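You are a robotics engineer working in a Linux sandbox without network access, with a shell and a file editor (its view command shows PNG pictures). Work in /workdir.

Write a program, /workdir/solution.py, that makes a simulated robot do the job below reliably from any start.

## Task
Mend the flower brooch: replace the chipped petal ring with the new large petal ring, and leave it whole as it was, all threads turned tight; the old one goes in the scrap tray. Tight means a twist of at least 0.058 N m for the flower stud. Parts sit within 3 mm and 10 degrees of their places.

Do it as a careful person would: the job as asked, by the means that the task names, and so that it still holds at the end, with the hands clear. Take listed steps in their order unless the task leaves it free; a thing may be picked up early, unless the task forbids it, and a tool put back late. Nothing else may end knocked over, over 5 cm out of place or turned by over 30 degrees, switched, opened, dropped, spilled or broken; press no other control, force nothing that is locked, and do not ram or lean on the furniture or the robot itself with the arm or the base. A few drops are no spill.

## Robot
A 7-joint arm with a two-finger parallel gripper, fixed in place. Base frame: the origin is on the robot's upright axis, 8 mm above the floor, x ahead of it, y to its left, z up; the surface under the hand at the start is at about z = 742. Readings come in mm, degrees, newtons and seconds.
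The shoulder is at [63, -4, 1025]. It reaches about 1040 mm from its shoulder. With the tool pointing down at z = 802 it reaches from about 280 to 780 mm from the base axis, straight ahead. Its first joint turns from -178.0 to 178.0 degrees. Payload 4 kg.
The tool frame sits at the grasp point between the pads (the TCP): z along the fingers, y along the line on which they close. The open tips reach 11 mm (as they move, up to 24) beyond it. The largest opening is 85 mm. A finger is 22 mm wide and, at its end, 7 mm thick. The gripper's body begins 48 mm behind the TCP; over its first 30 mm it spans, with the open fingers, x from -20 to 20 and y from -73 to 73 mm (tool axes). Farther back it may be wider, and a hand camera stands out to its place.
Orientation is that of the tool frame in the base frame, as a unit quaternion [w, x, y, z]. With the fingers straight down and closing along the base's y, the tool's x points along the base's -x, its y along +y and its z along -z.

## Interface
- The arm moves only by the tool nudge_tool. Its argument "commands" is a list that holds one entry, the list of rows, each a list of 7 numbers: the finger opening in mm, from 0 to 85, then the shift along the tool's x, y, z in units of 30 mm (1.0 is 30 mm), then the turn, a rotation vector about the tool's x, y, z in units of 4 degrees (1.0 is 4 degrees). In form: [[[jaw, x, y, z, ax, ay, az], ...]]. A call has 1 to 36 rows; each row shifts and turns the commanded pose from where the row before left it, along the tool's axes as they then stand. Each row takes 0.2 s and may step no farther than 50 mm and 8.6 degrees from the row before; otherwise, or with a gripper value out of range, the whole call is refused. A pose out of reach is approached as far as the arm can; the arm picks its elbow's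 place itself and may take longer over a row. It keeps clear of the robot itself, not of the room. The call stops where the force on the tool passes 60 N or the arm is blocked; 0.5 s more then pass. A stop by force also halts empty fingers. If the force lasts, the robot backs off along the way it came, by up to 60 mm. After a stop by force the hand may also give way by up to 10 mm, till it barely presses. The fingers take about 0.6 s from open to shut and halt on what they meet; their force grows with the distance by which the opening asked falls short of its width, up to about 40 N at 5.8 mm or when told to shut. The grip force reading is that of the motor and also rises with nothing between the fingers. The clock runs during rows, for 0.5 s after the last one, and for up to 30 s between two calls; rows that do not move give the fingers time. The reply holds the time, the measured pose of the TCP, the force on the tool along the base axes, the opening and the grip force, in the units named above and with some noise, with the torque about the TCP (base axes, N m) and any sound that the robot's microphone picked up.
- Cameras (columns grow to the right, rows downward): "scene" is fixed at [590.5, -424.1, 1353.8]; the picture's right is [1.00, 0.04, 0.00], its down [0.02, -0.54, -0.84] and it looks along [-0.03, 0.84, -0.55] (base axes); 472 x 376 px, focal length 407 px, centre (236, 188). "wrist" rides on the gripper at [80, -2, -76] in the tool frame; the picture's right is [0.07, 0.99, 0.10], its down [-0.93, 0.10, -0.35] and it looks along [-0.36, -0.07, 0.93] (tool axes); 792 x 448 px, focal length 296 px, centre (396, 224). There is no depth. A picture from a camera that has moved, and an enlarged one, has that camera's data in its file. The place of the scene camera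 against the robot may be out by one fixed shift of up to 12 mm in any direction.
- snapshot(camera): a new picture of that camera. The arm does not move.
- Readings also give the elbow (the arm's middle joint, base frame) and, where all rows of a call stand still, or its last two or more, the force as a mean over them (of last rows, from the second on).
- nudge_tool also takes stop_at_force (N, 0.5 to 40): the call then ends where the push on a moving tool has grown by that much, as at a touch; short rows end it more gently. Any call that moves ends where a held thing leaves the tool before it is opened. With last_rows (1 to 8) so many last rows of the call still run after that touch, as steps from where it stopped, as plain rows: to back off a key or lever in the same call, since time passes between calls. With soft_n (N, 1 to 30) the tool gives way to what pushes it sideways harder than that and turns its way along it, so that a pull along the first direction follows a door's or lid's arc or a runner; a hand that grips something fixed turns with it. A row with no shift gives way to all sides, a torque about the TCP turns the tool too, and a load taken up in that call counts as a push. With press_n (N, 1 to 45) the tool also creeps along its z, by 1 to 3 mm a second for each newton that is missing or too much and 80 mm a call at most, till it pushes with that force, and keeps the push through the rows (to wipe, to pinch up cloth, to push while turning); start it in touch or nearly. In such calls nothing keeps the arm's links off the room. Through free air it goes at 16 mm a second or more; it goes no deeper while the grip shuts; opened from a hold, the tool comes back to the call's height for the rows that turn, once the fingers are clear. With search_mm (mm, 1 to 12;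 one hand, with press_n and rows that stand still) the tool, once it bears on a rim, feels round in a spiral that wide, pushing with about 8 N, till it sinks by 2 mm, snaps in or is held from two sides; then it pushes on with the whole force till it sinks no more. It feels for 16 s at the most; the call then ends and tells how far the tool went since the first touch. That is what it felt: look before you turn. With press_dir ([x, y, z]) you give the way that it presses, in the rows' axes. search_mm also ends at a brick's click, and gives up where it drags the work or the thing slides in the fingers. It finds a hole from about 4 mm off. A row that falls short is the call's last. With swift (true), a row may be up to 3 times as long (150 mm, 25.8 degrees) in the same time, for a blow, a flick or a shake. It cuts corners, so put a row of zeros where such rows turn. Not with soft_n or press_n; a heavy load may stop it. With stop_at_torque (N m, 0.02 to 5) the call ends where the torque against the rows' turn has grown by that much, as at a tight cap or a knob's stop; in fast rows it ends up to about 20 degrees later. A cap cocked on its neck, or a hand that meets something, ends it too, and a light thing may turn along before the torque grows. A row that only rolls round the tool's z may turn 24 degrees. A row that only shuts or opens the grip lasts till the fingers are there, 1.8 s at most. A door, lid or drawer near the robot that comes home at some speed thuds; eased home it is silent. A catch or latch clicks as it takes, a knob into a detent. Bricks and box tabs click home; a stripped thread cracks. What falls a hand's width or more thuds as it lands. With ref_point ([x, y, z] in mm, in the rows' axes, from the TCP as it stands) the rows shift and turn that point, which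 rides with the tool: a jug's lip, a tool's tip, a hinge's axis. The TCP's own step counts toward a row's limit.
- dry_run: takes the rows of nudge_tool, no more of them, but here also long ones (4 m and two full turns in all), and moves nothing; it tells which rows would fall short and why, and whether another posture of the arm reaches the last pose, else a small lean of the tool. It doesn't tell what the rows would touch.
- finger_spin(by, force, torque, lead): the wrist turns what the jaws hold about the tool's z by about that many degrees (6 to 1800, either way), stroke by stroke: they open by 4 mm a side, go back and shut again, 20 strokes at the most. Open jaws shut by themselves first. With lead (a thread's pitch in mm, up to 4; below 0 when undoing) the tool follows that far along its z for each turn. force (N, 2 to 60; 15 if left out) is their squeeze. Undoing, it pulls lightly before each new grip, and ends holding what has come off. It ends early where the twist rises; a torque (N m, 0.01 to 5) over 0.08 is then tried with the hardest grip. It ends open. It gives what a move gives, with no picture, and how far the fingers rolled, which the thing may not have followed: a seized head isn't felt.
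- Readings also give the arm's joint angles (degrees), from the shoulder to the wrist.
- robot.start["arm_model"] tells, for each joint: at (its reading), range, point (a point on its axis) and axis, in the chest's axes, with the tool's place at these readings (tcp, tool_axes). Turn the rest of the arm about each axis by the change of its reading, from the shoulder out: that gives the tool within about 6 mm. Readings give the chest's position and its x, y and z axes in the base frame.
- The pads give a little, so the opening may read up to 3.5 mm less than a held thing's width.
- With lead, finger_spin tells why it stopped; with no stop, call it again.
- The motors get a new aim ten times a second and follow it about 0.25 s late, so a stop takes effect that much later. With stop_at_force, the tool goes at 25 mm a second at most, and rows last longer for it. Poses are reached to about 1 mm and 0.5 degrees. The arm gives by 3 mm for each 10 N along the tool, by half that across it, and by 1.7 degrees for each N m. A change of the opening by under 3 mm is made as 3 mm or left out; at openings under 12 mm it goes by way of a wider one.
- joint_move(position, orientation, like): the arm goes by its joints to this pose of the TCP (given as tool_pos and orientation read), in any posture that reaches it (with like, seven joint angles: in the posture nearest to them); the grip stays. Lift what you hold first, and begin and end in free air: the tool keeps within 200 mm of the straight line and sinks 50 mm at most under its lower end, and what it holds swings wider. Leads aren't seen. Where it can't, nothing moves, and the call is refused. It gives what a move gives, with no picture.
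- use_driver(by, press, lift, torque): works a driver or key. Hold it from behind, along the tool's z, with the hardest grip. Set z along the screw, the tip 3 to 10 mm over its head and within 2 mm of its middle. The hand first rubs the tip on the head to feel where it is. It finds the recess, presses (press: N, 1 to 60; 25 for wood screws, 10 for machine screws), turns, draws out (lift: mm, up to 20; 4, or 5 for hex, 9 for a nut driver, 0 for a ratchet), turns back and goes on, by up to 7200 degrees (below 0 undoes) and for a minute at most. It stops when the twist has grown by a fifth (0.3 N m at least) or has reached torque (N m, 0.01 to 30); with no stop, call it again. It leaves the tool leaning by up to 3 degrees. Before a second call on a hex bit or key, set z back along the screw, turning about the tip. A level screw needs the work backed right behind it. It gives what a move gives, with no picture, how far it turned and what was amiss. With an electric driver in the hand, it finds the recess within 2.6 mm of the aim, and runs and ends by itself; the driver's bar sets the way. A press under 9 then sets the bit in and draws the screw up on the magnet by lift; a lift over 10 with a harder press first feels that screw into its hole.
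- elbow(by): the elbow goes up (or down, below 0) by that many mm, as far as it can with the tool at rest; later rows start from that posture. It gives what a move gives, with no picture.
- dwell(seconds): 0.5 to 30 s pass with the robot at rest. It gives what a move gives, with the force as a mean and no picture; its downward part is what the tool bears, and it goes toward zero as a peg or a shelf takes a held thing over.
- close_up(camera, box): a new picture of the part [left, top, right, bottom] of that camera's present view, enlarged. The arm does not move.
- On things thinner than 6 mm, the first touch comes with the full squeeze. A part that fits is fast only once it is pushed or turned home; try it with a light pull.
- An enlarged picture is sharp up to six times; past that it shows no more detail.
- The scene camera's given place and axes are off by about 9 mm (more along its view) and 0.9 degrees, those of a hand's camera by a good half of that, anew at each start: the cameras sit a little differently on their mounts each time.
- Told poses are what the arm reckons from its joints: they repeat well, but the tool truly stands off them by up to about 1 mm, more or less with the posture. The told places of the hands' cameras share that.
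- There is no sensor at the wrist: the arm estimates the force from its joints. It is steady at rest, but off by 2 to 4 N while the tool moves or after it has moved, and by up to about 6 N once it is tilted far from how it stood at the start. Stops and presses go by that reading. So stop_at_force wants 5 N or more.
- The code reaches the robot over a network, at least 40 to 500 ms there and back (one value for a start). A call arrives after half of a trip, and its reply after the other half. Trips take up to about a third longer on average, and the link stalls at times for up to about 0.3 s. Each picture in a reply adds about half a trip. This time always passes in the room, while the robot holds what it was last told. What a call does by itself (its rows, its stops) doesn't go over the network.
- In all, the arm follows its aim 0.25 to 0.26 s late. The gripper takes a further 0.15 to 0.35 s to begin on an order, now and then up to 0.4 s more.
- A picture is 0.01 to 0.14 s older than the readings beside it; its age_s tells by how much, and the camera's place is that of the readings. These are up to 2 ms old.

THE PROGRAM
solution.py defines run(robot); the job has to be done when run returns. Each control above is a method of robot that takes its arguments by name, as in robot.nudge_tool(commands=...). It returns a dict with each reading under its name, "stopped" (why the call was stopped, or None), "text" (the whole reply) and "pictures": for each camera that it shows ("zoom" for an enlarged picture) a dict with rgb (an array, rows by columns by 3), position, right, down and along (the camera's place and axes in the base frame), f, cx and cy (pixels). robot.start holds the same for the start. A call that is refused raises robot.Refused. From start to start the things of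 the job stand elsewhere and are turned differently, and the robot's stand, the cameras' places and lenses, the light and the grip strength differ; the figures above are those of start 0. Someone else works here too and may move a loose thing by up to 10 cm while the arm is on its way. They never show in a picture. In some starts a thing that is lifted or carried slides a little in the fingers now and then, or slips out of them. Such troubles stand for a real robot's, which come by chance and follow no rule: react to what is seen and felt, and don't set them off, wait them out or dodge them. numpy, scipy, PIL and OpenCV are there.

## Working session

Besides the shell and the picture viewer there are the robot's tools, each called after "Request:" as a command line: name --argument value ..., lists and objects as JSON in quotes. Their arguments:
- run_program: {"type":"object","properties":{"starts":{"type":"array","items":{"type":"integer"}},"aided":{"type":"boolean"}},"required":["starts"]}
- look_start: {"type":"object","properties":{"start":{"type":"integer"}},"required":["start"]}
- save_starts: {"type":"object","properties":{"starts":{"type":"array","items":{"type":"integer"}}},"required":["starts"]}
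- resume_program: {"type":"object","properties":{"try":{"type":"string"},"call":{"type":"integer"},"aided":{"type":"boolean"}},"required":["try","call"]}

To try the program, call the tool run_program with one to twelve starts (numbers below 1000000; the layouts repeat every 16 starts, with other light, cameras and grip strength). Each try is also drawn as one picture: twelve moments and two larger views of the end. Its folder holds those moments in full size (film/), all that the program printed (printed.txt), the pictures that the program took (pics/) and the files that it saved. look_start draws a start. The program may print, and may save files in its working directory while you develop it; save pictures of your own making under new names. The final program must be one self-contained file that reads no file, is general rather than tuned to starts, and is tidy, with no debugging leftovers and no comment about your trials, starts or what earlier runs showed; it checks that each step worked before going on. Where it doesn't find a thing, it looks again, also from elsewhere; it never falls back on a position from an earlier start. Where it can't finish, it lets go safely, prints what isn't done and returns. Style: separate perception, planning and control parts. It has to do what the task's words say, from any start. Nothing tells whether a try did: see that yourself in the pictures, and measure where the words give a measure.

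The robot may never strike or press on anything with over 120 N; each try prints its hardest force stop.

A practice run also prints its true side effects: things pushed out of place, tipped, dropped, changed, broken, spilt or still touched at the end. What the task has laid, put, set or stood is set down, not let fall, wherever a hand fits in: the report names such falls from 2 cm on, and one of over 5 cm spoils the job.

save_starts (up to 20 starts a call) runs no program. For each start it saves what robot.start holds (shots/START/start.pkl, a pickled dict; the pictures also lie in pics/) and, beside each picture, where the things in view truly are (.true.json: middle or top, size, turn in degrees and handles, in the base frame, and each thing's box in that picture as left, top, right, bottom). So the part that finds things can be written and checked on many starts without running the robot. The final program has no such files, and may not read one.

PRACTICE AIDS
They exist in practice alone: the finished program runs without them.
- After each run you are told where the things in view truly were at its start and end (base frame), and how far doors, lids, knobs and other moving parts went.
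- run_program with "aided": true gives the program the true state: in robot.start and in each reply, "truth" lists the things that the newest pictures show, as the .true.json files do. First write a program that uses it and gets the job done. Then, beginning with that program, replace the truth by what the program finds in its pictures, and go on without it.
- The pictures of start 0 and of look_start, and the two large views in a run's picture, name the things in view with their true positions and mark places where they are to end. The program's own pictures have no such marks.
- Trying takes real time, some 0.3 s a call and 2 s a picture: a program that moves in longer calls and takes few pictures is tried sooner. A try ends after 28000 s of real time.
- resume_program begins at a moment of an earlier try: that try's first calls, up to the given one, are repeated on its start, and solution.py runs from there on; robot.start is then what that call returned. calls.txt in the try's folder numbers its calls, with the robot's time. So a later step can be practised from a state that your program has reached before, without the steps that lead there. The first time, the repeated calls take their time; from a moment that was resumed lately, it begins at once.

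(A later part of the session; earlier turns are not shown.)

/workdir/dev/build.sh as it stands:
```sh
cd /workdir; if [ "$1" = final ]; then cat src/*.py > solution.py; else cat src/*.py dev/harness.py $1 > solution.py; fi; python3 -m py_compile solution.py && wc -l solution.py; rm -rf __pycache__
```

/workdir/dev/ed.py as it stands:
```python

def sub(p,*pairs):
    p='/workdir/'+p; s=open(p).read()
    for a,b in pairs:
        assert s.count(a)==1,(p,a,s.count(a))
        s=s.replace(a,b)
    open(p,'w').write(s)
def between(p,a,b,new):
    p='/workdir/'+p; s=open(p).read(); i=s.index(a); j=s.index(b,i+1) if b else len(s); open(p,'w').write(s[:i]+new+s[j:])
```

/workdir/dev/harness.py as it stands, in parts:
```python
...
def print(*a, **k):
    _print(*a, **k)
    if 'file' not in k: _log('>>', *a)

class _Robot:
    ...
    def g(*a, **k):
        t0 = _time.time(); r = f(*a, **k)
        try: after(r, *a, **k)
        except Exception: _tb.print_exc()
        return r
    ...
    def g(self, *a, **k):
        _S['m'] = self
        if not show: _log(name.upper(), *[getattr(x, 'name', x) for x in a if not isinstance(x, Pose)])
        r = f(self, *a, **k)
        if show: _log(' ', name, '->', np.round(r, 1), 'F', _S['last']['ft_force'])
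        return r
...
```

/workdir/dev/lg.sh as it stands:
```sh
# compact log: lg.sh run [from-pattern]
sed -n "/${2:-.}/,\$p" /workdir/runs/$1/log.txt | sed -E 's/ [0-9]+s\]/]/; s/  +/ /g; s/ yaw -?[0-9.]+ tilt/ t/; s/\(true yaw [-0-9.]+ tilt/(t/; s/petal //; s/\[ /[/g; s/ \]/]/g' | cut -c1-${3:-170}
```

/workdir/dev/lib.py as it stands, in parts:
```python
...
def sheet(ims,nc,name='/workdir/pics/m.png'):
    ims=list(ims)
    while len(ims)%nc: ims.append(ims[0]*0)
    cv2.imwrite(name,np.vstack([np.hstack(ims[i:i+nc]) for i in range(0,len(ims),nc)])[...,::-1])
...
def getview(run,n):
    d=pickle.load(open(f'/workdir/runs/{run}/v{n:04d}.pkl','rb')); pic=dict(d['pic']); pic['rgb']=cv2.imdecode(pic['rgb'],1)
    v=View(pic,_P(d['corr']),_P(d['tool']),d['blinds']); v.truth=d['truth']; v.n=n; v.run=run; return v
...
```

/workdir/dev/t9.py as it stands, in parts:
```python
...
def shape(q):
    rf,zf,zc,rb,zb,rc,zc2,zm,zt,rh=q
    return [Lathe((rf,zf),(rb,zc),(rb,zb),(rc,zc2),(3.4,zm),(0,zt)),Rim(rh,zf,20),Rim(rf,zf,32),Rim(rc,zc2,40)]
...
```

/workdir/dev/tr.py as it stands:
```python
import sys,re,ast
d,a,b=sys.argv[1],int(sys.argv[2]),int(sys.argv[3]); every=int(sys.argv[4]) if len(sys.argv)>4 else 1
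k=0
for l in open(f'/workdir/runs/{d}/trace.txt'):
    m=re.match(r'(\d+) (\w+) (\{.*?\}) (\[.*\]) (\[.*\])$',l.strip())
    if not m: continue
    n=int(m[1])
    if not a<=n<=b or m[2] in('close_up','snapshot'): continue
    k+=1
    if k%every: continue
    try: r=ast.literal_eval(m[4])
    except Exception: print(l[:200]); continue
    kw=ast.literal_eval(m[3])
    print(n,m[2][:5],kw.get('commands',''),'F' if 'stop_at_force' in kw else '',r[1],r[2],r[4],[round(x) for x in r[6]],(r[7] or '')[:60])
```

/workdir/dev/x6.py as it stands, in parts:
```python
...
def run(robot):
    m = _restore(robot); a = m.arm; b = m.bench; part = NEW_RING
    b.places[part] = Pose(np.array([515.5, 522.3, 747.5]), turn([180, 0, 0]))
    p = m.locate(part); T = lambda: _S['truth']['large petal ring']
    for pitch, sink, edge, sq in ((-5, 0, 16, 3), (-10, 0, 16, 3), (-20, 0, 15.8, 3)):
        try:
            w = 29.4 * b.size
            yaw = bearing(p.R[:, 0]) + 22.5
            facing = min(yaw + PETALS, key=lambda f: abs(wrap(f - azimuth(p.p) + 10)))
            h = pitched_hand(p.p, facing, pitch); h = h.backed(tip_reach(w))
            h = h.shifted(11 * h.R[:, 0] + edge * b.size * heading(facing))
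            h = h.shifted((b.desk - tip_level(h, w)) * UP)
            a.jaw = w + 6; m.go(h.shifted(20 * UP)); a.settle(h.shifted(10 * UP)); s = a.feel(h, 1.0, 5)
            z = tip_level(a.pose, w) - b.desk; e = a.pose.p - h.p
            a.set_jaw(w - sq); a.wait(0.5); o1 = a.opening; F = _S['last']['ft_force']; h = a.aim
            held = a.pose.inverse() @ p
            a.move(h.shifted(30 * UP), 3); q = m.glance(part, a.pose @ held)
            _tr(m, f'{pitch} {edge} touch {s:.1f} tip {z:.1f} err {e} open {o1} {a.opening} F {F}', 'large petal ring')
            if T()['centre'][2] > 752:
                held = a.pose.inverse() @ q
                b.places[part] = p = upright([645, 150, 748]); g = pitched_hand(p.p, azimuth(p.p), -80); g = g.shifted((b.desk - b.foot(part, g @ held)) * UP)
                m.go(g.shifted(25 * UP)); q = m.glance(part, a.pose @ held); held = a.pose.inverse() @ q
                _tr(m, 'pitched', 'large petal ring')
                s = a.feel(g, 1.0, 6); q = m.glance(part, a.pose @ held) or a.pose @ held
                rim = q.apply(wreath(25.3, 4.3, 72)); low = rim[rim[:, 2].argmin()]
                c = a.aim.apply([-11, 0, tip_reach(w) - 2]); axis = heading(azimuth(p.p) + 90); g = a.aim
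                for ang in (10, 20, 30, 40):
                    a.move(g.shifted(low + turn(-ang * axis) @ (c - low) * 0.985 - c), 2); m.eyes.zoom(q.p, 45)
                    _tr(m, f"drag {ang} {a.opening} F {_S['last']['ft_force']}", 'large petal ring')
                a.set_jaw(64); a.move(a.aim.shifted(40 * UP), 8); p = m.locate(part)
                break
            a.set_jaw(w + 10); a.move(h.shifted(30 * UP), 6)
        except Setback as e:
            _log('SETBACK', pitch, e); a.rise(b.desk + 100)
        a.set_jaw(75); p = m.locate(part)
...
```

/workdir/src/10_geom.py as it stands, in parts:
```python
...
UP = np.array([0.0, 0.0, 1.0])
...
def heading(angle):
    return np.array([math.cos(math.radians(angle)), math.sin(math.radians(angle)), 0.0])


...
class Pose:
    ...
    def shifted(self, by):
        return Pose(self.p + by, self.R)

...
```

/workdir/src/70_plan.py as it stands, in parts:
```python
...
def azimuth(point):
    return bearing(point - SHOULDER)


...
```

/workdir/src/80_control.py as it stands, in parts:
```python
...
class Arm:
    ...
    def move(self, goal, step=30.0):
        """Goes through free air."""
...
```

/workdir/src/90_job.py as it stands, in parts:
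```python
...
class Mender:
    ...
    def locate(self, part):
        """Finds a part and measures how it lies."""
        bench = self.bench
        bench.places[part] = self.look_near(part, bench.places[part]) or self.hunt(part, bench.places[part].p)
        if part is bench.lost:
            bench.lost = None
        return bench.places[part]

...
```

Request:
resume_program --try "013_start8" --call 139 --aided true

```text
start 8: the program ran to its end; ended at 402 s after 45 calls; force stops 0; side effects: none; picture: runs/024_start8/film.png
truly, at the start (base frame, mm): brooch vise middle [445.0, 297.0, 787.0], turned -12.0 degrees; large petal ring middle [648.0, 165.0, 748.0], turned -80.0 degrees; small petal ring middle [445.0, 297.0, 820.0], turned -12.0 degrees; flower stud middle [445.0, 297.0, 832.0], turned -12.0 degrees; chipped petal ring middle [445.0, 297.0, 812.0], turned -12.0 degrees; brooch scrap top [349.0, 428.0, 747.0], turned -17.0 degrees; scrap tray middle [349.0, 428.0, 753.0], turned -17.0 degrees
truly, at the end (base frame, mm): brooch vise middle [445.0, 297.0, 787.0], turned -12.0 degrees; large petal ring middle [646.0, 150.0, 748.0], turned -98.0 degrees; small petal ring middle [445.0, 297.0, 820.0], turned -12.0 degrees; flower stud middle [445.0, 297.0, 832.0], turned -12.0 degrees; chipped petal ring middle [445.0, 297.0, 812.0], turned -12.0 degrees; brooch scrap top [349.0, 428.0, 747.0], turned -17.0 degrees; petal holder middle [655.0, 262.0, 751.0], turned -47.0 degrees; bracelet sleeve middle [1018.0, 123.0, 749.0], turned -39.0 degrees; scrap tray middle [349.0, 428.0, 753.0], turned -17.0 degrees; leaflet middle [850.0, 524.0, 937.0], turned -40.0 degrees
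truly, parts that move: label printer power button slides from 0 (shut) to 2 (open) mm: -0 at the start, -0 to -0 on the way, -0 at the end; label printer lid turns from 0 (shut) to 100 (open) degrees: -0 at the start, -0 to -0 on the way, -0 at the end; code scanner power button slides from 0 (shut) to 2 (open) mm: -0 at the start, -0 to -0 on the way, -0 at the end
```

```bash
cd /workdir && sh dev/lg.sh 024_start8 . 200; python3 dev/tr.py 024_start8 20 40 | cut -c1-140
```

```text
[5] meas new [5] [515.4 522.4 747.4] t 179.1 [0.85] ERR [0.4 0.4 -0.6] yaw 0.0 (t 180)
[9] meas new [5, 9] [515.3 522.4 747.6] t 179.6 [0.84, 0.82] ERR [0.3 0.4 -0.4] yaw -0.0 (t 180)
[17] feel 5 -> -0.6 calls 1 F [0.5, -1.8, 1.0]
[21] meas new [21] [514. 521.3 776.] t 179.8 [0.86] ERR [0. -0.7 -1.] yaw -0.2 (t 180)
[21] TRUTH -5 16 touch -0.6 tip -0.6 err [-0.5 -0.2 -0.6] open 29.6 29.6 F [0.6, -1.0, 2.0] [('large', [514.0, 522.0, 777.0], 180)]
[25] meas new [25] [654.7 152. 792.5] t 105.7 [0.86] ERR [0.7 0. -0.5] yaw -5.2 (t 105)
[25] TRUTH pitched [('large', [654.0, 152.0, 793.0], 105)]
[26] feel 6 -> -2.1 calls 1 F [2.3, -2.9, 1.2]
[27] meas new [27] [656. 152.6 768.2] t 107.8 [0.88] ERR [1. -0.4 -0.8] yaw -1.1 (t 107)
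[29] TRUTH drag 10 29.6 F [1.6, -2.0, -0.9] [('large', [648.0, 151.0, 769.0], 107)]
[31] TRUTH drag 20 29.6 F [1.8, -2.3, -2.0] [('large', [640.0, 149.0, 769.0], 107)]
[33] TRUTH drag 30 29.6 F [2.4, -2.4, -2.3] [('large', [634.0, 147.0, 769.0], 107)]
[35] TRUTH drag 40 29.6 F [3.9, -2.5, 4.3] [('large', [630.0, 146.0, 769.0], 102)]
[41] meas new [41] [646.1 150.7 739.8] t 1.0 [0.81] ERR [0.1 0.7 -8.2] yaw -0.5 (t 180)
[42] box holder 42 [654.9 258.8 742.3] t 0.0 ERR [-0.1 -3.2 -8.7] yaw -0.3 (t 0)
[45] meas new [41, 45] [646. 150.6 747.] t 179.0 [0.84, 0.86] ERR [0. 0.6 -1.] yaw -0.5 (t 180)
20 nudge (11, 26.53212958508634)  [536.1, 534.2, 796.1] [0.2, -1.8, -1.0] 29.6 [48, 67, -3, 39, 5, 69, -21] 
22 nudge (6, 26.53212958508634)  [536.1, 534.5, 882.0] [0.2, -1.1, -0.9] 29.6 [48, 63, -3, 31, 5, 81, -20] 
23 nudge (29, 26.53212958508634)  [642.1, 148.4, 880.6] [0.8, -2.2, -3.0] 29.6 [49, 72, 46, 134, -5, -90, -45] 
24 nudge (3, 26.53212958508634)  [642.2, 148.7, 822.5] [1.7, -2.9, -0.5] 29.6 [47, 80, 41, 130, -12, -93, -46] 
26 nudge (31, 26.53212958508634) F [644.0, 149.8, 797.5] [2.3, -2.9, 1.2] 29.6 [47, 84, 39, 127, -15, -94, -46] stopped in row 29: the force
28 nudge (5, 26.53212958508634)  [636.7, 147.9, 798.2] [1.6, -2.0, -0.9] 29.6 [47, 84, 39, 129, -15, -94, -46] 
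30 nudge (5, 26.53212958508634)  [629.0, 146.3, 798.4] [1.8, -2.3, -2.0] 29.6 [47, 84, 39, 130, -15, -96, -46] 
32 nudge (5, 26.53212958508634)  [622.5, 144.6, 797.7] [2.4, -2.4, -2.3] 29.6 [47, 85, 38, 131, -16, -97, -47] 
34 nudge (5, 26.53212958508634)  [617.3, 143.1, 798.3] [3.9, -2.5, 4.3] 29.6 [47, 85, 38, 132, -17, -99, -47] 
36 nudge (2, 64.0)  [617.2, 143.1, 798.3] [2.3, -2.4, -1.1] 64.4 [47, 85, 38, 132, -17, -99, -47] 
37 nudge (6, 64.0)  [616.5, 142.7, 835.3] [0.8, -2.2, -1.3] 64.4 [48, 80, 41, 135, -12, -98, -46] 
38 nudge (4, 64.0)  [616.1, 142.4, 882.5] [0.8, -2.9, -1.6] 64.4 [49, 72, 46, 139, -6, -95, -46] 
39 nudge (36, 64.0)  [648.2, 190.9, 882.1] [1.1, -1.5, -0.2] 64.4 [11, 43, -14, 76, 14, 51, -112] 
40 nudge (7, 64.0)  [653.0, 199.1, 882.1] [-0.4, -1.1, 0.0] 64.4 [14, 52, -10, 56, 8, 73, -124] 
```

```bash
cd /workdir && cat > /tmp/e.py <<'E'
exec(open('/workdir/dev/ed.py').read())
sub('dev/x6.py',("for ang in (10, 20, 30, 40):","for ang in (3, 10, 20, 30, 40, 45):"),("* 0.985","* 0.9"),("(-5, 0, 16, 3)","(-3, 0, 16, 1.5)"))
E
python3 /tmp/e.py; sh dev/build.sh dev/x6.py
```

```text
1761 solution.py
```

Request:
resume_program --try "013_start8" --call 139 --aided true

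```text
start 8: the program ran to its end; ended at 415 s after 50 calls; force stops 0; side effects: none; picture: runs/025_start8/film.png
truly, at the start (base frame, mm): brooch vise middle [445.0, 297.0, 787.0], turned -12.0 degrees; large petal ring middle [648.0, 165.0, 748.0], turned -80.0 degrees; small petal ring middle [445.0, 297.0, 820.0], turned -12.0 degrees; flower stud middle [445.0, 297.0, 832.0], turned -12.0 degrees; chipped petal ring middle [445.0, 297.0, 812.0], turned -12.0 degrees; brooch scrap top [349.0, 428.0, 747.0], turned -17.0 degrees; scrap tray middle [349.0, 428.0, 753.0], turned -17.0 degrees
truly, at the end (base frame, mm): 
truly, parts that move: label printer power button slides from 0 (shut) to 2 (open) mm: -0 at the start, -0 to -0 on the way, -0 at the end; label printer lid turns from 0 (shut) to 100 (open) degrees: -0 at the start, -0 to -0 on the way, -0 at the end; code scanner power button slides from 0 (shut) to 2 (open) mm: -0 at the start, -0 to -0 on the way, -0 at the end
```

```bash
cd /workdir && sh dev/lg.sh 025_start8 . 200; python3 dev/tr.py 025_start8 24 40 | cut -c1-90
```

```text
[5] meas new [5] [515.4 522.4 747.4] t 179.1 [0.85] ERR [0.4 0.4 -0.6] yaw 0.0 (t 180)
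[9] meas new [5, 9] [515.3 522.4 747.4] t 179.5 [0.84, 0.8] ERR [0.3 0.4 -0.6] yaw -0.0 (t 180)
[18] feel 5 -> -0.7 calls 1 F [-0.3, -1.2, 1.5]
[22] meas new [22] [515. 521.8 776.4] t 179.7 [0.82] ERR [-0. -0.2 -1.6] yaw -0.6 (t 180)
[22] TRUTH -3 16 touch -0.7 tip -0.7 err [-0.2 -0. -0.7] open 29.6 29.6 F [0.3, -1.1, 2.7] [('large', [515.0, 522.0, 778.0], 180)]
[26] meas new [26] [656.6 152.4 793.7] t 103.8 [0.85] ERR [0.6 0.4 -0.3] yaw -9.9 (t 103)
[26] TRUTH pitched [('large', [656.0, 152.0, 794.0], 103)]
[27] feel 6 -> -3.0 calls 1 F [1.3, -3.3, -1.6]
[28] meas new [28] [673.6 156.5 754.5] t 167.4 [0.89] ERR [1.6 0.5 2.5] yaw -0.9 (t 170)
[30] TRUTH drag 3 28.1 F [2.0, -2.8, -1.2] [('large', [672.0, 156.0, 752.0], 170)]
[32] TRUTH drag 10 28.1 F [2.0, -2.3, -1.6] [('large', [672.0, 156.0, 752.0], 170)]
[34] TRUTH drag 20 28.1 F [2.3, -1.8, -0.8] [('large', [672.0, 156.0, 752.0], 170)]
[36] TRUTH drag 30 28.1 F [1.8, -2.0, -0.8] [('large', [672.0, 156.0, 752.0], 170)]
[38] TRUTH drag 40 28.1 F [1.3, -3.0, -0.1] [('large', [672.0, 156.0, 752.0], 170)]
[40] TRUTH drag 45 28.1 F [1.3, -3.4, -1.0] [('large', [672.0, 156.0, 752.0], 170)]
[46] meas new [46] None None TRUE [672.0, 156.0, 752.0] t 170
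[46] meas new [46] [669.6 155.8 747.4] t 179.3 [0.84] ERR [-2.4 -0.2 -4.6] yaw -0.5 (t 170)
[47] box holder 47 [654.8 258.9 742.3] t 0.0 ERR [-0.2 -3.1 -8.7] yaw -0.4 (t 0)
[50] meas new [46, 50] [669.6 155.8 747.6] t 179.5 [0.84, 0.81] ERR [-2.4 -0.2 -4.4] yaw -0.5 (t 170)
24 nudge (29, 28.03212958508634)  [643.2, 148.9, 881.9] [1.1, -2.3, -1.1] 29.6 [48, 70, 46
25 nudge (3, 28.03212958508634)  [643.9, 149.1, 823.8] [2.0, -3.0, -1.0] 29.6 [47, 79, 41,
27 nudge (31, 28.03212958508634) F [644.4, 148.9, 797.0] [1.3, -3.3, -1.6] 38.1 [46, 83, 3
29 nudge (4, 28.03212958508634)  [641.1, 148.9, 795.3] [2.0, -2.8, -1.2] 28.1 [46, 83, 38,
31 nudge (4, 28.03212958508634)  [637.1, 147.1, 795.7] [2.0, -2.3, -1.6] 28.1 [46, 83, 38,
33 nudge (5, 28.03212958508634)  [631.5, 146.2, 796.3] [2.3, -1.8, -0.8] 28.1 [46, 84, 38,
35 nudge (5, 28.03212958508634)  [624.8, 144.8, 795.5] [1.8, -2.0, -0.8] 28.1 [46, 84, 37,
37 nudge (5, 28.03212958508634)  [619.8, 142.8, 793.9] [1.3, -3.0, -0.1] 28.1 [46, 84, 37,
39 nudge (3, 28.03212958508634)  [616.6, 142.7, 792.8] [1.3, -3.4, -1.0] 28.1 [46, 85, 36,
```

```bash
cd /workdir && grep -E '^27 ' runs/025_start8/trace.txt; cat > /tmp/a.py <<'E'
exec(open('/workdir/dev/lib.py').read())
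ims=[getview('025_start8',n).rgb for n in (22,26,28,30,46,47)]+[getview('024_start8',n).rgb for n in (27,35)]
sheet([cv2.resize(i,(300,260),interpolation=cv2.INTER_AREA) for i in ims],4)
E
python3 /tmp/a.py
```

```text
27 nudge_tool {'commands': (31, 28.03212958508634), 'stop_at_force': 5} [375.6, [644.4, 148.9, 797.0], [1.3, -3.3, -1.6], [-0.17, -0.17, 0.52], 38.1, 0.0, [46.2, 82.9, 38.3, 127.3, -14.0, -93.4, -44.4], "stopped in row 30: the force on the tool changed by as much as was asked; the commanded pose now lies on the row's line, as far along as the tool got"] []
```

View /workdir/pics/m.png

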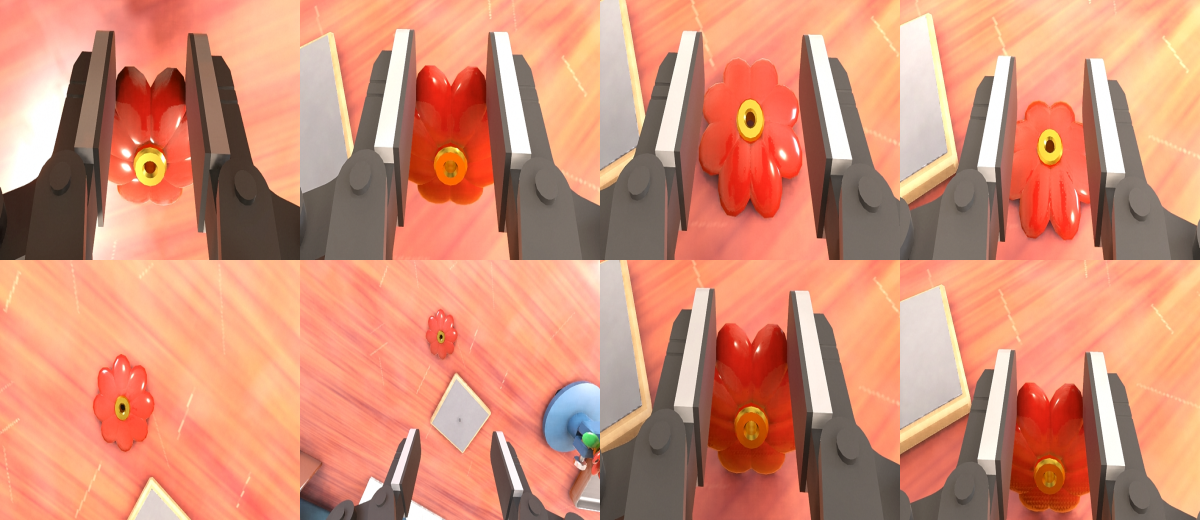

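```bash
cd /workdir && sed -i 's/(-3, 0, 16, 1.5)/(-3, 0, 16, 3)/' dev/x6.py; sh dev/build.sh dev/x6.py
```

```text
1761 solution.py
```

Request:
resume_program --try "013_start8" --call 139 --aided true

```text
start 8: the program ran to its end; ended at 555 s after 112 calls; force stops 0; side effects: none; picture: runs/026_start8/film.png
truly, at the start (base frame, mm): brooch vise middle [445.0, 297.0, 787.0], turned -12.0 degrees; large petal ring middle [648.0, 165.0, 748.0], turned -80.0 degrees; small petal ring middle [445.0, 297.0, 820.0], turned -12.0 degrees; flower stud middle [445.0, 297.0, 832.0], turned -12.0 degrees; chipped petal ring middle [445.0, 297.0, 812.0], turned -12.0 degrees; brooch scrap top [349.0, 428.0, 747.0], turned -17.0 degrees; scrap tray middle [349.0, 428.0, 753.0], turned -17.0 degrees
truly, at the end (base frame, mm): 
truly, parts that move: label printer power button slides from 0 (shut) to 2 (open) mm: -0 at the start, -0 to -0 on the way, -0 at the end; label printer lid turns from 0 (shut) to 100 (open) degrees: -0 at the start, -0 to -0 on the way, -0 at the end; code scanner power button slides from 0 (shut) to 2 (open) mm: -0 at the start, -0 to -0 on the way, -0 at the end
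```

```bash
cd /workdir && sh dev/lg.sh 026_start8 . 200; python3 dev/tr.py 026_start8 24 40 | cut -c1-90
```

```text
[5] meas new [5] [515.4 522.4 747.4] t 179.1 [0.85] ERR [0.4 0.4 -0.6] yaw 0.0 (t 180)
[9] meas new [5, 9] [515.3 522.4 747.4] t 179.5 [0.85, 0.81] ERR [0.3 0.4 -0.6] yaw -0.0 (t 180)
[18] feel 5 -> -0.6 calls 1 F [0.8, -0.8, 1.3]
[22] meas new [22] [515.6 522.2 776.5] t 179.8 [0.86] ERR [0.6 0.2 -1.5] yaw 0.2 (t 180)
[22] TRUTH -3 16 touch -0.6 tip -0.6 err [-0.9 -0.3 -0.6] open 29.6 29.6 F [0.8, -0.3, 2.5] [('large', [515.0, 522.0, 778.0], 180)]
[26] meas new [26] [658.9 152.7 792.4] t 103.5 [0.85] ERR [0.9 -0.3 -0.6] yaw -9.4 (t 103)
[26] TRUTH pitched [('large', [658.0, 153.0, 793.0], 103)]
[27] feel 6 -> -1.1 calls 1 F [2.3, -3.3, 0.4]
[28] meas new [28] [659.9 153.7 768.1] t 104.6 [0.85] ERR [0.9 -0.3 -0.9] yaw -6.6 (t 104)
[30] TRUTH drag 3 29.6 F [3.6, -2.4, 5.6] [('large', [658.0, 153.0, 769.0], 102)]
[31] ! nudge_tool stopped in row 4: the held thing left the tool; the commanded pose is now the measured one []
[31] SETBACK -3 a part slipped from the fingers
[37] meas new [37] None None TRUE [669.0, 155.0, 748.0] t 180
[37] meas new [37] [668.9 154.9 747.3] t 179.3 [0.83] ERR [-0.1 -0.1 -0.7] yaw -0.3 (t 180)
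[38] box holder 38 [654.8 258.6 742.3] t 0.0 ERR [-0.2 -3.4 -8.7] yaw -0.4 (t 0)
[41] meas new [37, 41] [668.8 154.9 747.9] t 179.7 [0.83, 0.77] ERR [-0.2 -0.1 -0.1] yaw -0.3 (t 180)
[48] feel 5 -> -0.5 calls 1 F [-0.8, 0.0, 1.3]
[52] meas new [52] [668.5 155.5 777.2] t 179.4 [0.9] ERR [0.5 0.5 -0.8] yaw 0.0 (t 180)
[52] TRUTH -10 16 touch -0.5 tip -0.5 err [-0.4 -0.1 -0.5] open 29.6 29.6 F [-0.3, 0.2, 3.0] [('large', [668.0, 155.0, 778.0], 180)]
[56] meas new [56] [656.2 153. 793.7] t 110.8 [0.88] ERR [1.2 -0. -0.3] yaw 2.7 (t 110)
[56] TRUTH pitched [('large', [655.0, 153.0, 794.0], 110)]
[57] feel 6 -> -1.7 calls 1 F [0.6, -2.3, -0.4]
[58] meas new [58] [656.7 153.5 767.2] t 113.1 [0.86] ERR [0.7 0.5 -0.8] yaw 6.7 (t 112)
[60] TRUTH drag 3 29.6 F [2.8, -1.9, 2.7] [('large', [655.0, 153.0, 768.0], 111)]
[62] TRUTH drag 10 29.6 F [3.5, -1.4, 2.9] [('large', [652.0, 152.0, 769.0], 105)]
[63] ! nudge_tool stopped in row 5: the held thing left the tool; the commanded pose is now the measured one []
[63] SETBACK -10 a part slipped from the fingers
[69] meas new [69] None None TRUE [668.0, 157.0, 748.0] t 180
[69] meas new [69] [668.6 157.5 747.6] t 179.3 [0.85] ERR [0.6 0.5 -0.4] yaw -0.2 (t 180)
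[70] box holder 70 [655.1 258.9 742.3] t 0.0 ERR [0.1 -3.1 -8.7] yaw -0.5 (t 0)
[73] meas new [69, 73] [668.5 157.5 747.3] t 179.3 [0.85, 0.79] ERR [0.5 0.5 -0.7] yaw -0.2 (t 180)
[80] feel 5 -> -0.4 calls 1 F [0.4, -0.6, 0.6]
[84] meas new [84] [668.1 156.7 776.2] t 179.5 [0.91] ERR [0.1 0.7 -1.8] yaw 0.2 (t 180)
[84] TRUTH -20 15.8 touch -0.4 tip -0.4 err [0.4 0.5 -0.4] open 29.6 29.6 F [0.6, -1.1, 2.0] [('large', [668.0, 156.0, 778.0], 180)]
[88] meas new [88] [653.3 151.3 792.8] t 120.8 [0.88] ERR [0.3 0.3 -1.2] yaw 18.1 (t 120)
[88] TRUTH pitched [('large', [653.0, 151.0, 794.0], 120)]
[89] feel 6 -> -2.5 calls 1 F [2.1, -3.0, -0.6]
[90] meas new [90] [653.9 151.4 766.1] t 123.4 [0.89] ERR [0.9 0.4 -0.9] yaw 21.0 (t 122)
[92] TRUTH drag 3 29.6 F [2.6, -2.5, 1.3] [('large', [650.0, 151.0, 767.0], 123)]
[94] TRUTH drag 10 29.6 F [2.8, -2.1, 0.8] [('large', [645.0, 149.0, 767.0], 123)]
[96] TRUTH drag 20 29.6 F [2.2, -1.8, -1.3] [('large', [638.0, 148.0, 768.0], 123)]
[98] TRUTH drag 30 29.6 F [1.9, -2.5, -0.8] [('large', [632.0, 146.0, 769.0], 123)]
[100] TRUTH drag 40 29.6 F [1.3, -2.5, -2.2] [('large', [625.0, 145.0, 768.0], 123)]
[102] TRUTH drag 45 29.6 F [1.1, -3.1, -1.7] [('large', [622.0, 143.0, 768.0], 123)]
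[108] meas new [108] None None TRUE [622.0, 143.0, 768.0] t 123
[108] meas new [108] [623.2 142. 747.4] t 179.2 [0.86] ERR [1.2 -1. -20.6] yaw -12.3 (t 123)
[112] meas new [108, 112] [623.2 142. 747.4] t 179.4 [0.85, 0.79] ERR [1.2 -1. -20.6] yaw -12.3 (t 123)
24 nudge (29, 26.53212958508634)  [645.9, 149.9, 879.9] [1.0, -2.5, -1.8] 29.6 [47, 70, 45
25 nudge (3, 26.53212958508634)  [645.7, 149.7, 821.9] [2.2, -2.9, -0.8] 29.6 [46, 79, 40,
27 nudge (31, 26.53212958508634) F [646.8, 150.6, 797.8] [2.3, -3.3, 0.4] 29.6 [46, 83, 38
29 nudge (4, 26.53212958508634)  [645.3, 150.0, 797.4] [3.6, -2.4, 5.6] 29.6 [46, 83, 38, 
31 nudge (4, 26.53212958508634)  [640.1, 146.3, 796.6] [3.5, -2.5, -0.6] 27.4 [45, 83, 37,
32 nudge (4, 26.53212958508634)  [640.5, 146.7, 843.0] [1.2, -3.0, -1.3] 26.6 [46, 76, 41,
33 nudge (2, 75.0)  [640.5, 146.7, 842.8] [1.4, -3.1, -1.2] 75.1 [46, 76, 41, 132, -9, -93
34 nudge (3, 75.0)  [640.5, 146.5, 882.9] [1.3, -2.4, -1.5] 75.1 [47, 70, 45, 134, -4, -91
35 nudge (36, 75.0)  [652.1, 191.8, 882.4] [0.7, -0.6, -0.3] 75.1 [13, 43, -10, 76, 11, 51
36 nudge (7, 75.0)  [654.4, 199.2, 882.7] [0.0, -0.5, -0.3] 75.1 [16, 51, -6, 57, 5, 72, -
39 nudge (10, 73.72695728050545)  [669.9, 135.3, 882.3] [0.4, -0.6, -1.1] 75.1 [-7, 52, -2
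40 nudge (4, 73.72695728050545)  [669.8, 135.8, 794.4] [1.3, -1.7, -0.5] 75.1 [-7, 58, -20
```

```bash
cd /workdir && ls runs/023_start8/film runs/024_start8/film; python3 -c "
import cv2,glob,numpy as np
a=sorted(glob.glob('runs/023_start8/film/*.png'));b=sorted(glob.glob('runs/024_start8/film/*.png'))
ims=[cv2.imread(a[6]),cv2.imread(b[7])];print(ims[0].shape)
h,w=ims[0].shape[:2]
cv2.imwrite('pics/m.png',np.hstack([cv2.resize(i[int(h*y):int(h*(y+.5)),int(w*.1):int(w*.75)],(620,400),interpolation=cv2.INTER_CUBIC) for i,y in zip(ims,(.2,.45))]))"
```

```text
runs/023_start8/film:
00_325s.png
01_325s.png
02_343s.png
03_343s.png
04_343s.png
05_367s.png
06_367s.png
07_386s.png
08_386s.png
09_386s.png
10_401s.png
11_401s.png

runs/024_start8/film:
00_325s.png
01_325s.png
02_343s.png
03_343s.png
04_343s.png
05_366s.png
06_366s.png
07_386s.png
08_386s.png
09_386s.png
10_402s.png
11_402s.png
(400, 640, 3)
```

View /workdir/pics/m.png

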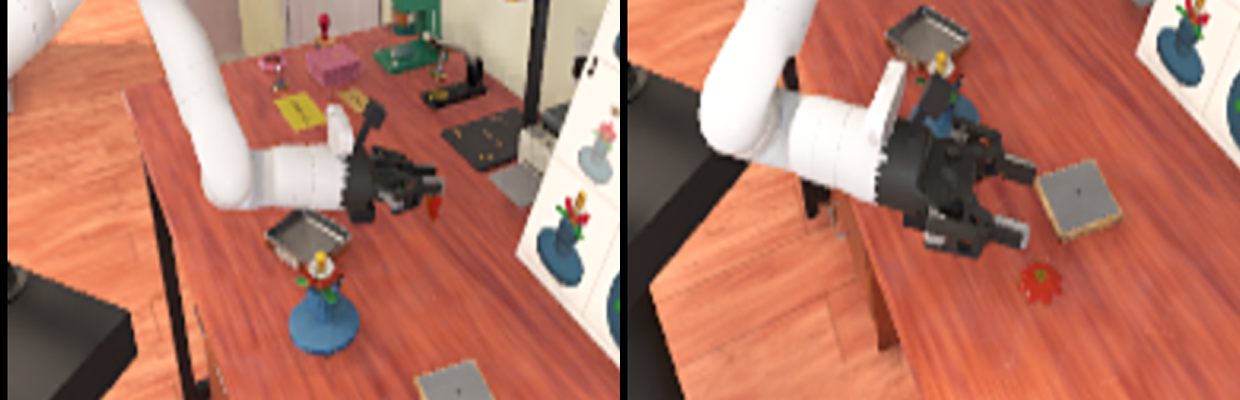

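```bash
cd /workdir && cat > /tmp/e.py <<'E'
exec(open('/workdir/dev/ed.py').read())
between('dev/x6.py','                rim = q.apply','                break','''                g = a.aim.shifted(2 * UP); a.move(g); a.jaw = 64.0; a.move(g.shifted(-80 * heading(azimuth(p.p))), 20.01)
                a.move(a.aim.shifted(40 * UP), 8); p = m.locate(part)
''')
sub('dev/x6.py',('azimuth(p.p), -80)','azimuth(p.p), -76)'))
E
python3 /tmp/e.py; sh dev/build.sh dev/x6.py
```

```text
1757 solution.py
```

Request:
resume_program --try "013_start8" --call 139 --aided true

```text
start 8: the program ran to its end; ended at 399 s after 37 calls; force stops 0; side effects: none; picture: runs/027_start8/film.png
truly, at the start (base frame, mm): brooch vise middle [445.0, 297.0, 787.0], turned -12.0 degrees; large petal ring middle [648.0, 165.0, 748.0], turned -80.0 degrees; small petal ring middle [445.0, 297.0, 820.0], turned -12.0 degrees; flower stud middle [445.0, 297.0, 832.0], turned -12.0 degrees; chipped petal ring middle [445.0, 297.0, 812.0], turned -12.0 degrees; brooch scrap top [349.0, 428.0, 747.0], turned -17.0 degrees; scrap tray middle [349.0, 428.0, 753.0], turned -17.0 degrees
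truly, at the end (base frame, mm): 
truly, parts that move: label printer power button slides from 0 (shut) to 2 (open) mm: -0 at the start, -0 to -0 on the way, -0 at the end; label printer lid turns from 0 (shut) to 100 (open) degrees: -0 at the start, -0 to -0 on the way, -0 at the end; code scanner power button slides from 0 (shut) to 2 (open) mm: -0 at the start, -0 to -0 on the way, -0 at the end
```

```bash
cd /workdir && sh dev/lg.sh 027_start8 . 200; python3 dev/tr.py 027_start8 24 32 | cut -c1-90
```

```text
[5] meas new [5] [515.4 522.4 747.4] t 179.1 [0.85] ERR [0.4 0.4 -0.6] yaw 0.0 (t 180)
[9] meas new [5, 9] [515.3 522.4 747.7] t 179.6 [0.84, 0.82] ERR [0.3 0.4 -0.3] yaw -0.0 (t 180)
[16] feel 5 -> -0.5 calls 1 F [0.3, -0.7, 0.9]
[20] meas new [20] [514.9 522.6 776.4] t 179.7 [0.83] ERR [-0.1 -0.4 -1.6] yaw 0.1 (t 180)
[20] TRUTH -3 16 touch -0.5 tip -0.5 err [-0.2 -0.1 -0.5] open 29.6 29.6 F [1.1, -0.1, 2.3] [('large', [515.0, 523.0, 778.0], 180)]
[24] meas new [24] [656.2 153.2 794.2] t 107.7 [0.89] ERR [0.2 0.2 -0.8] yaw -2.6 (t 107)
[24] TRUTH pitched [('large', [656.0, 153.0, 795.0], 107)]
[25] feel 6 -> -1.9 calls 1 F [2.0, -1.7, 0.6]
[26] meas new [26] [655.4 152.6 767.8] t 109.4 [0.87] ERR [0.4 -0.4 -1.2] yaw -0.1 (t 108)
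[33] meas new [33] [646.1 151.6 740.1] t 1.0 [0.8] ERR [-7.9 -0.4 -30.9] yaw -13.3 (t 108)
[34] box holder 34 [654.4 258.5 742.3] t 0.0 ERR [-0.6 -3.5 -8.7] yaw -0.4 (t 0)
[37] meas new [33, 37] [645.9 151.6 747.3] t 179.0 [0.84, 0.88] ERR [-8.1 -0.4 -23.7] yaw -13.3 (t 108)
25 nudge (31, 26.53212958508634) F [645.0, 149.4, 798.7] [2.0, -1.7, 0.6] 29.6 [44, 78, 38
27 nudge (2, 26.53212958508634)  [644.1, 149.3, 800.8] [1.7, -2.6, -1.0] 29.6 [44, 78, 38,
28 nudge (5, 64.0)  [566.7, 130.0, 801.0] [1.5, -2.1, -1.1] 64.4 [44, 84, 34, 141, -13, -1
29 nudge (6, 64.0)  [567.4, 129.9, 840.6] [1.0, -2.2, -1.9] 64.4 [42, 76, 35, 145, -7, -10
30 nudge (4, 64.0)  [569.2, 130.0, 881.9] [0.4, -2.5, -1.2] 64.4 [-35, 115, -86, 145, 6, -
31 nudge (36, 64.0)  [644.8, 193.2, 882.4] [0.1, -1.3, 0.1] 64.4 [-10, 81, -103, 71, -89, 
32 nudge (5, 64.0)  [653.3, 199.5, 882.7] [-0.2, -0.1, -0.1] 64.4 [-4, 78, -98, 56, -95, -
```

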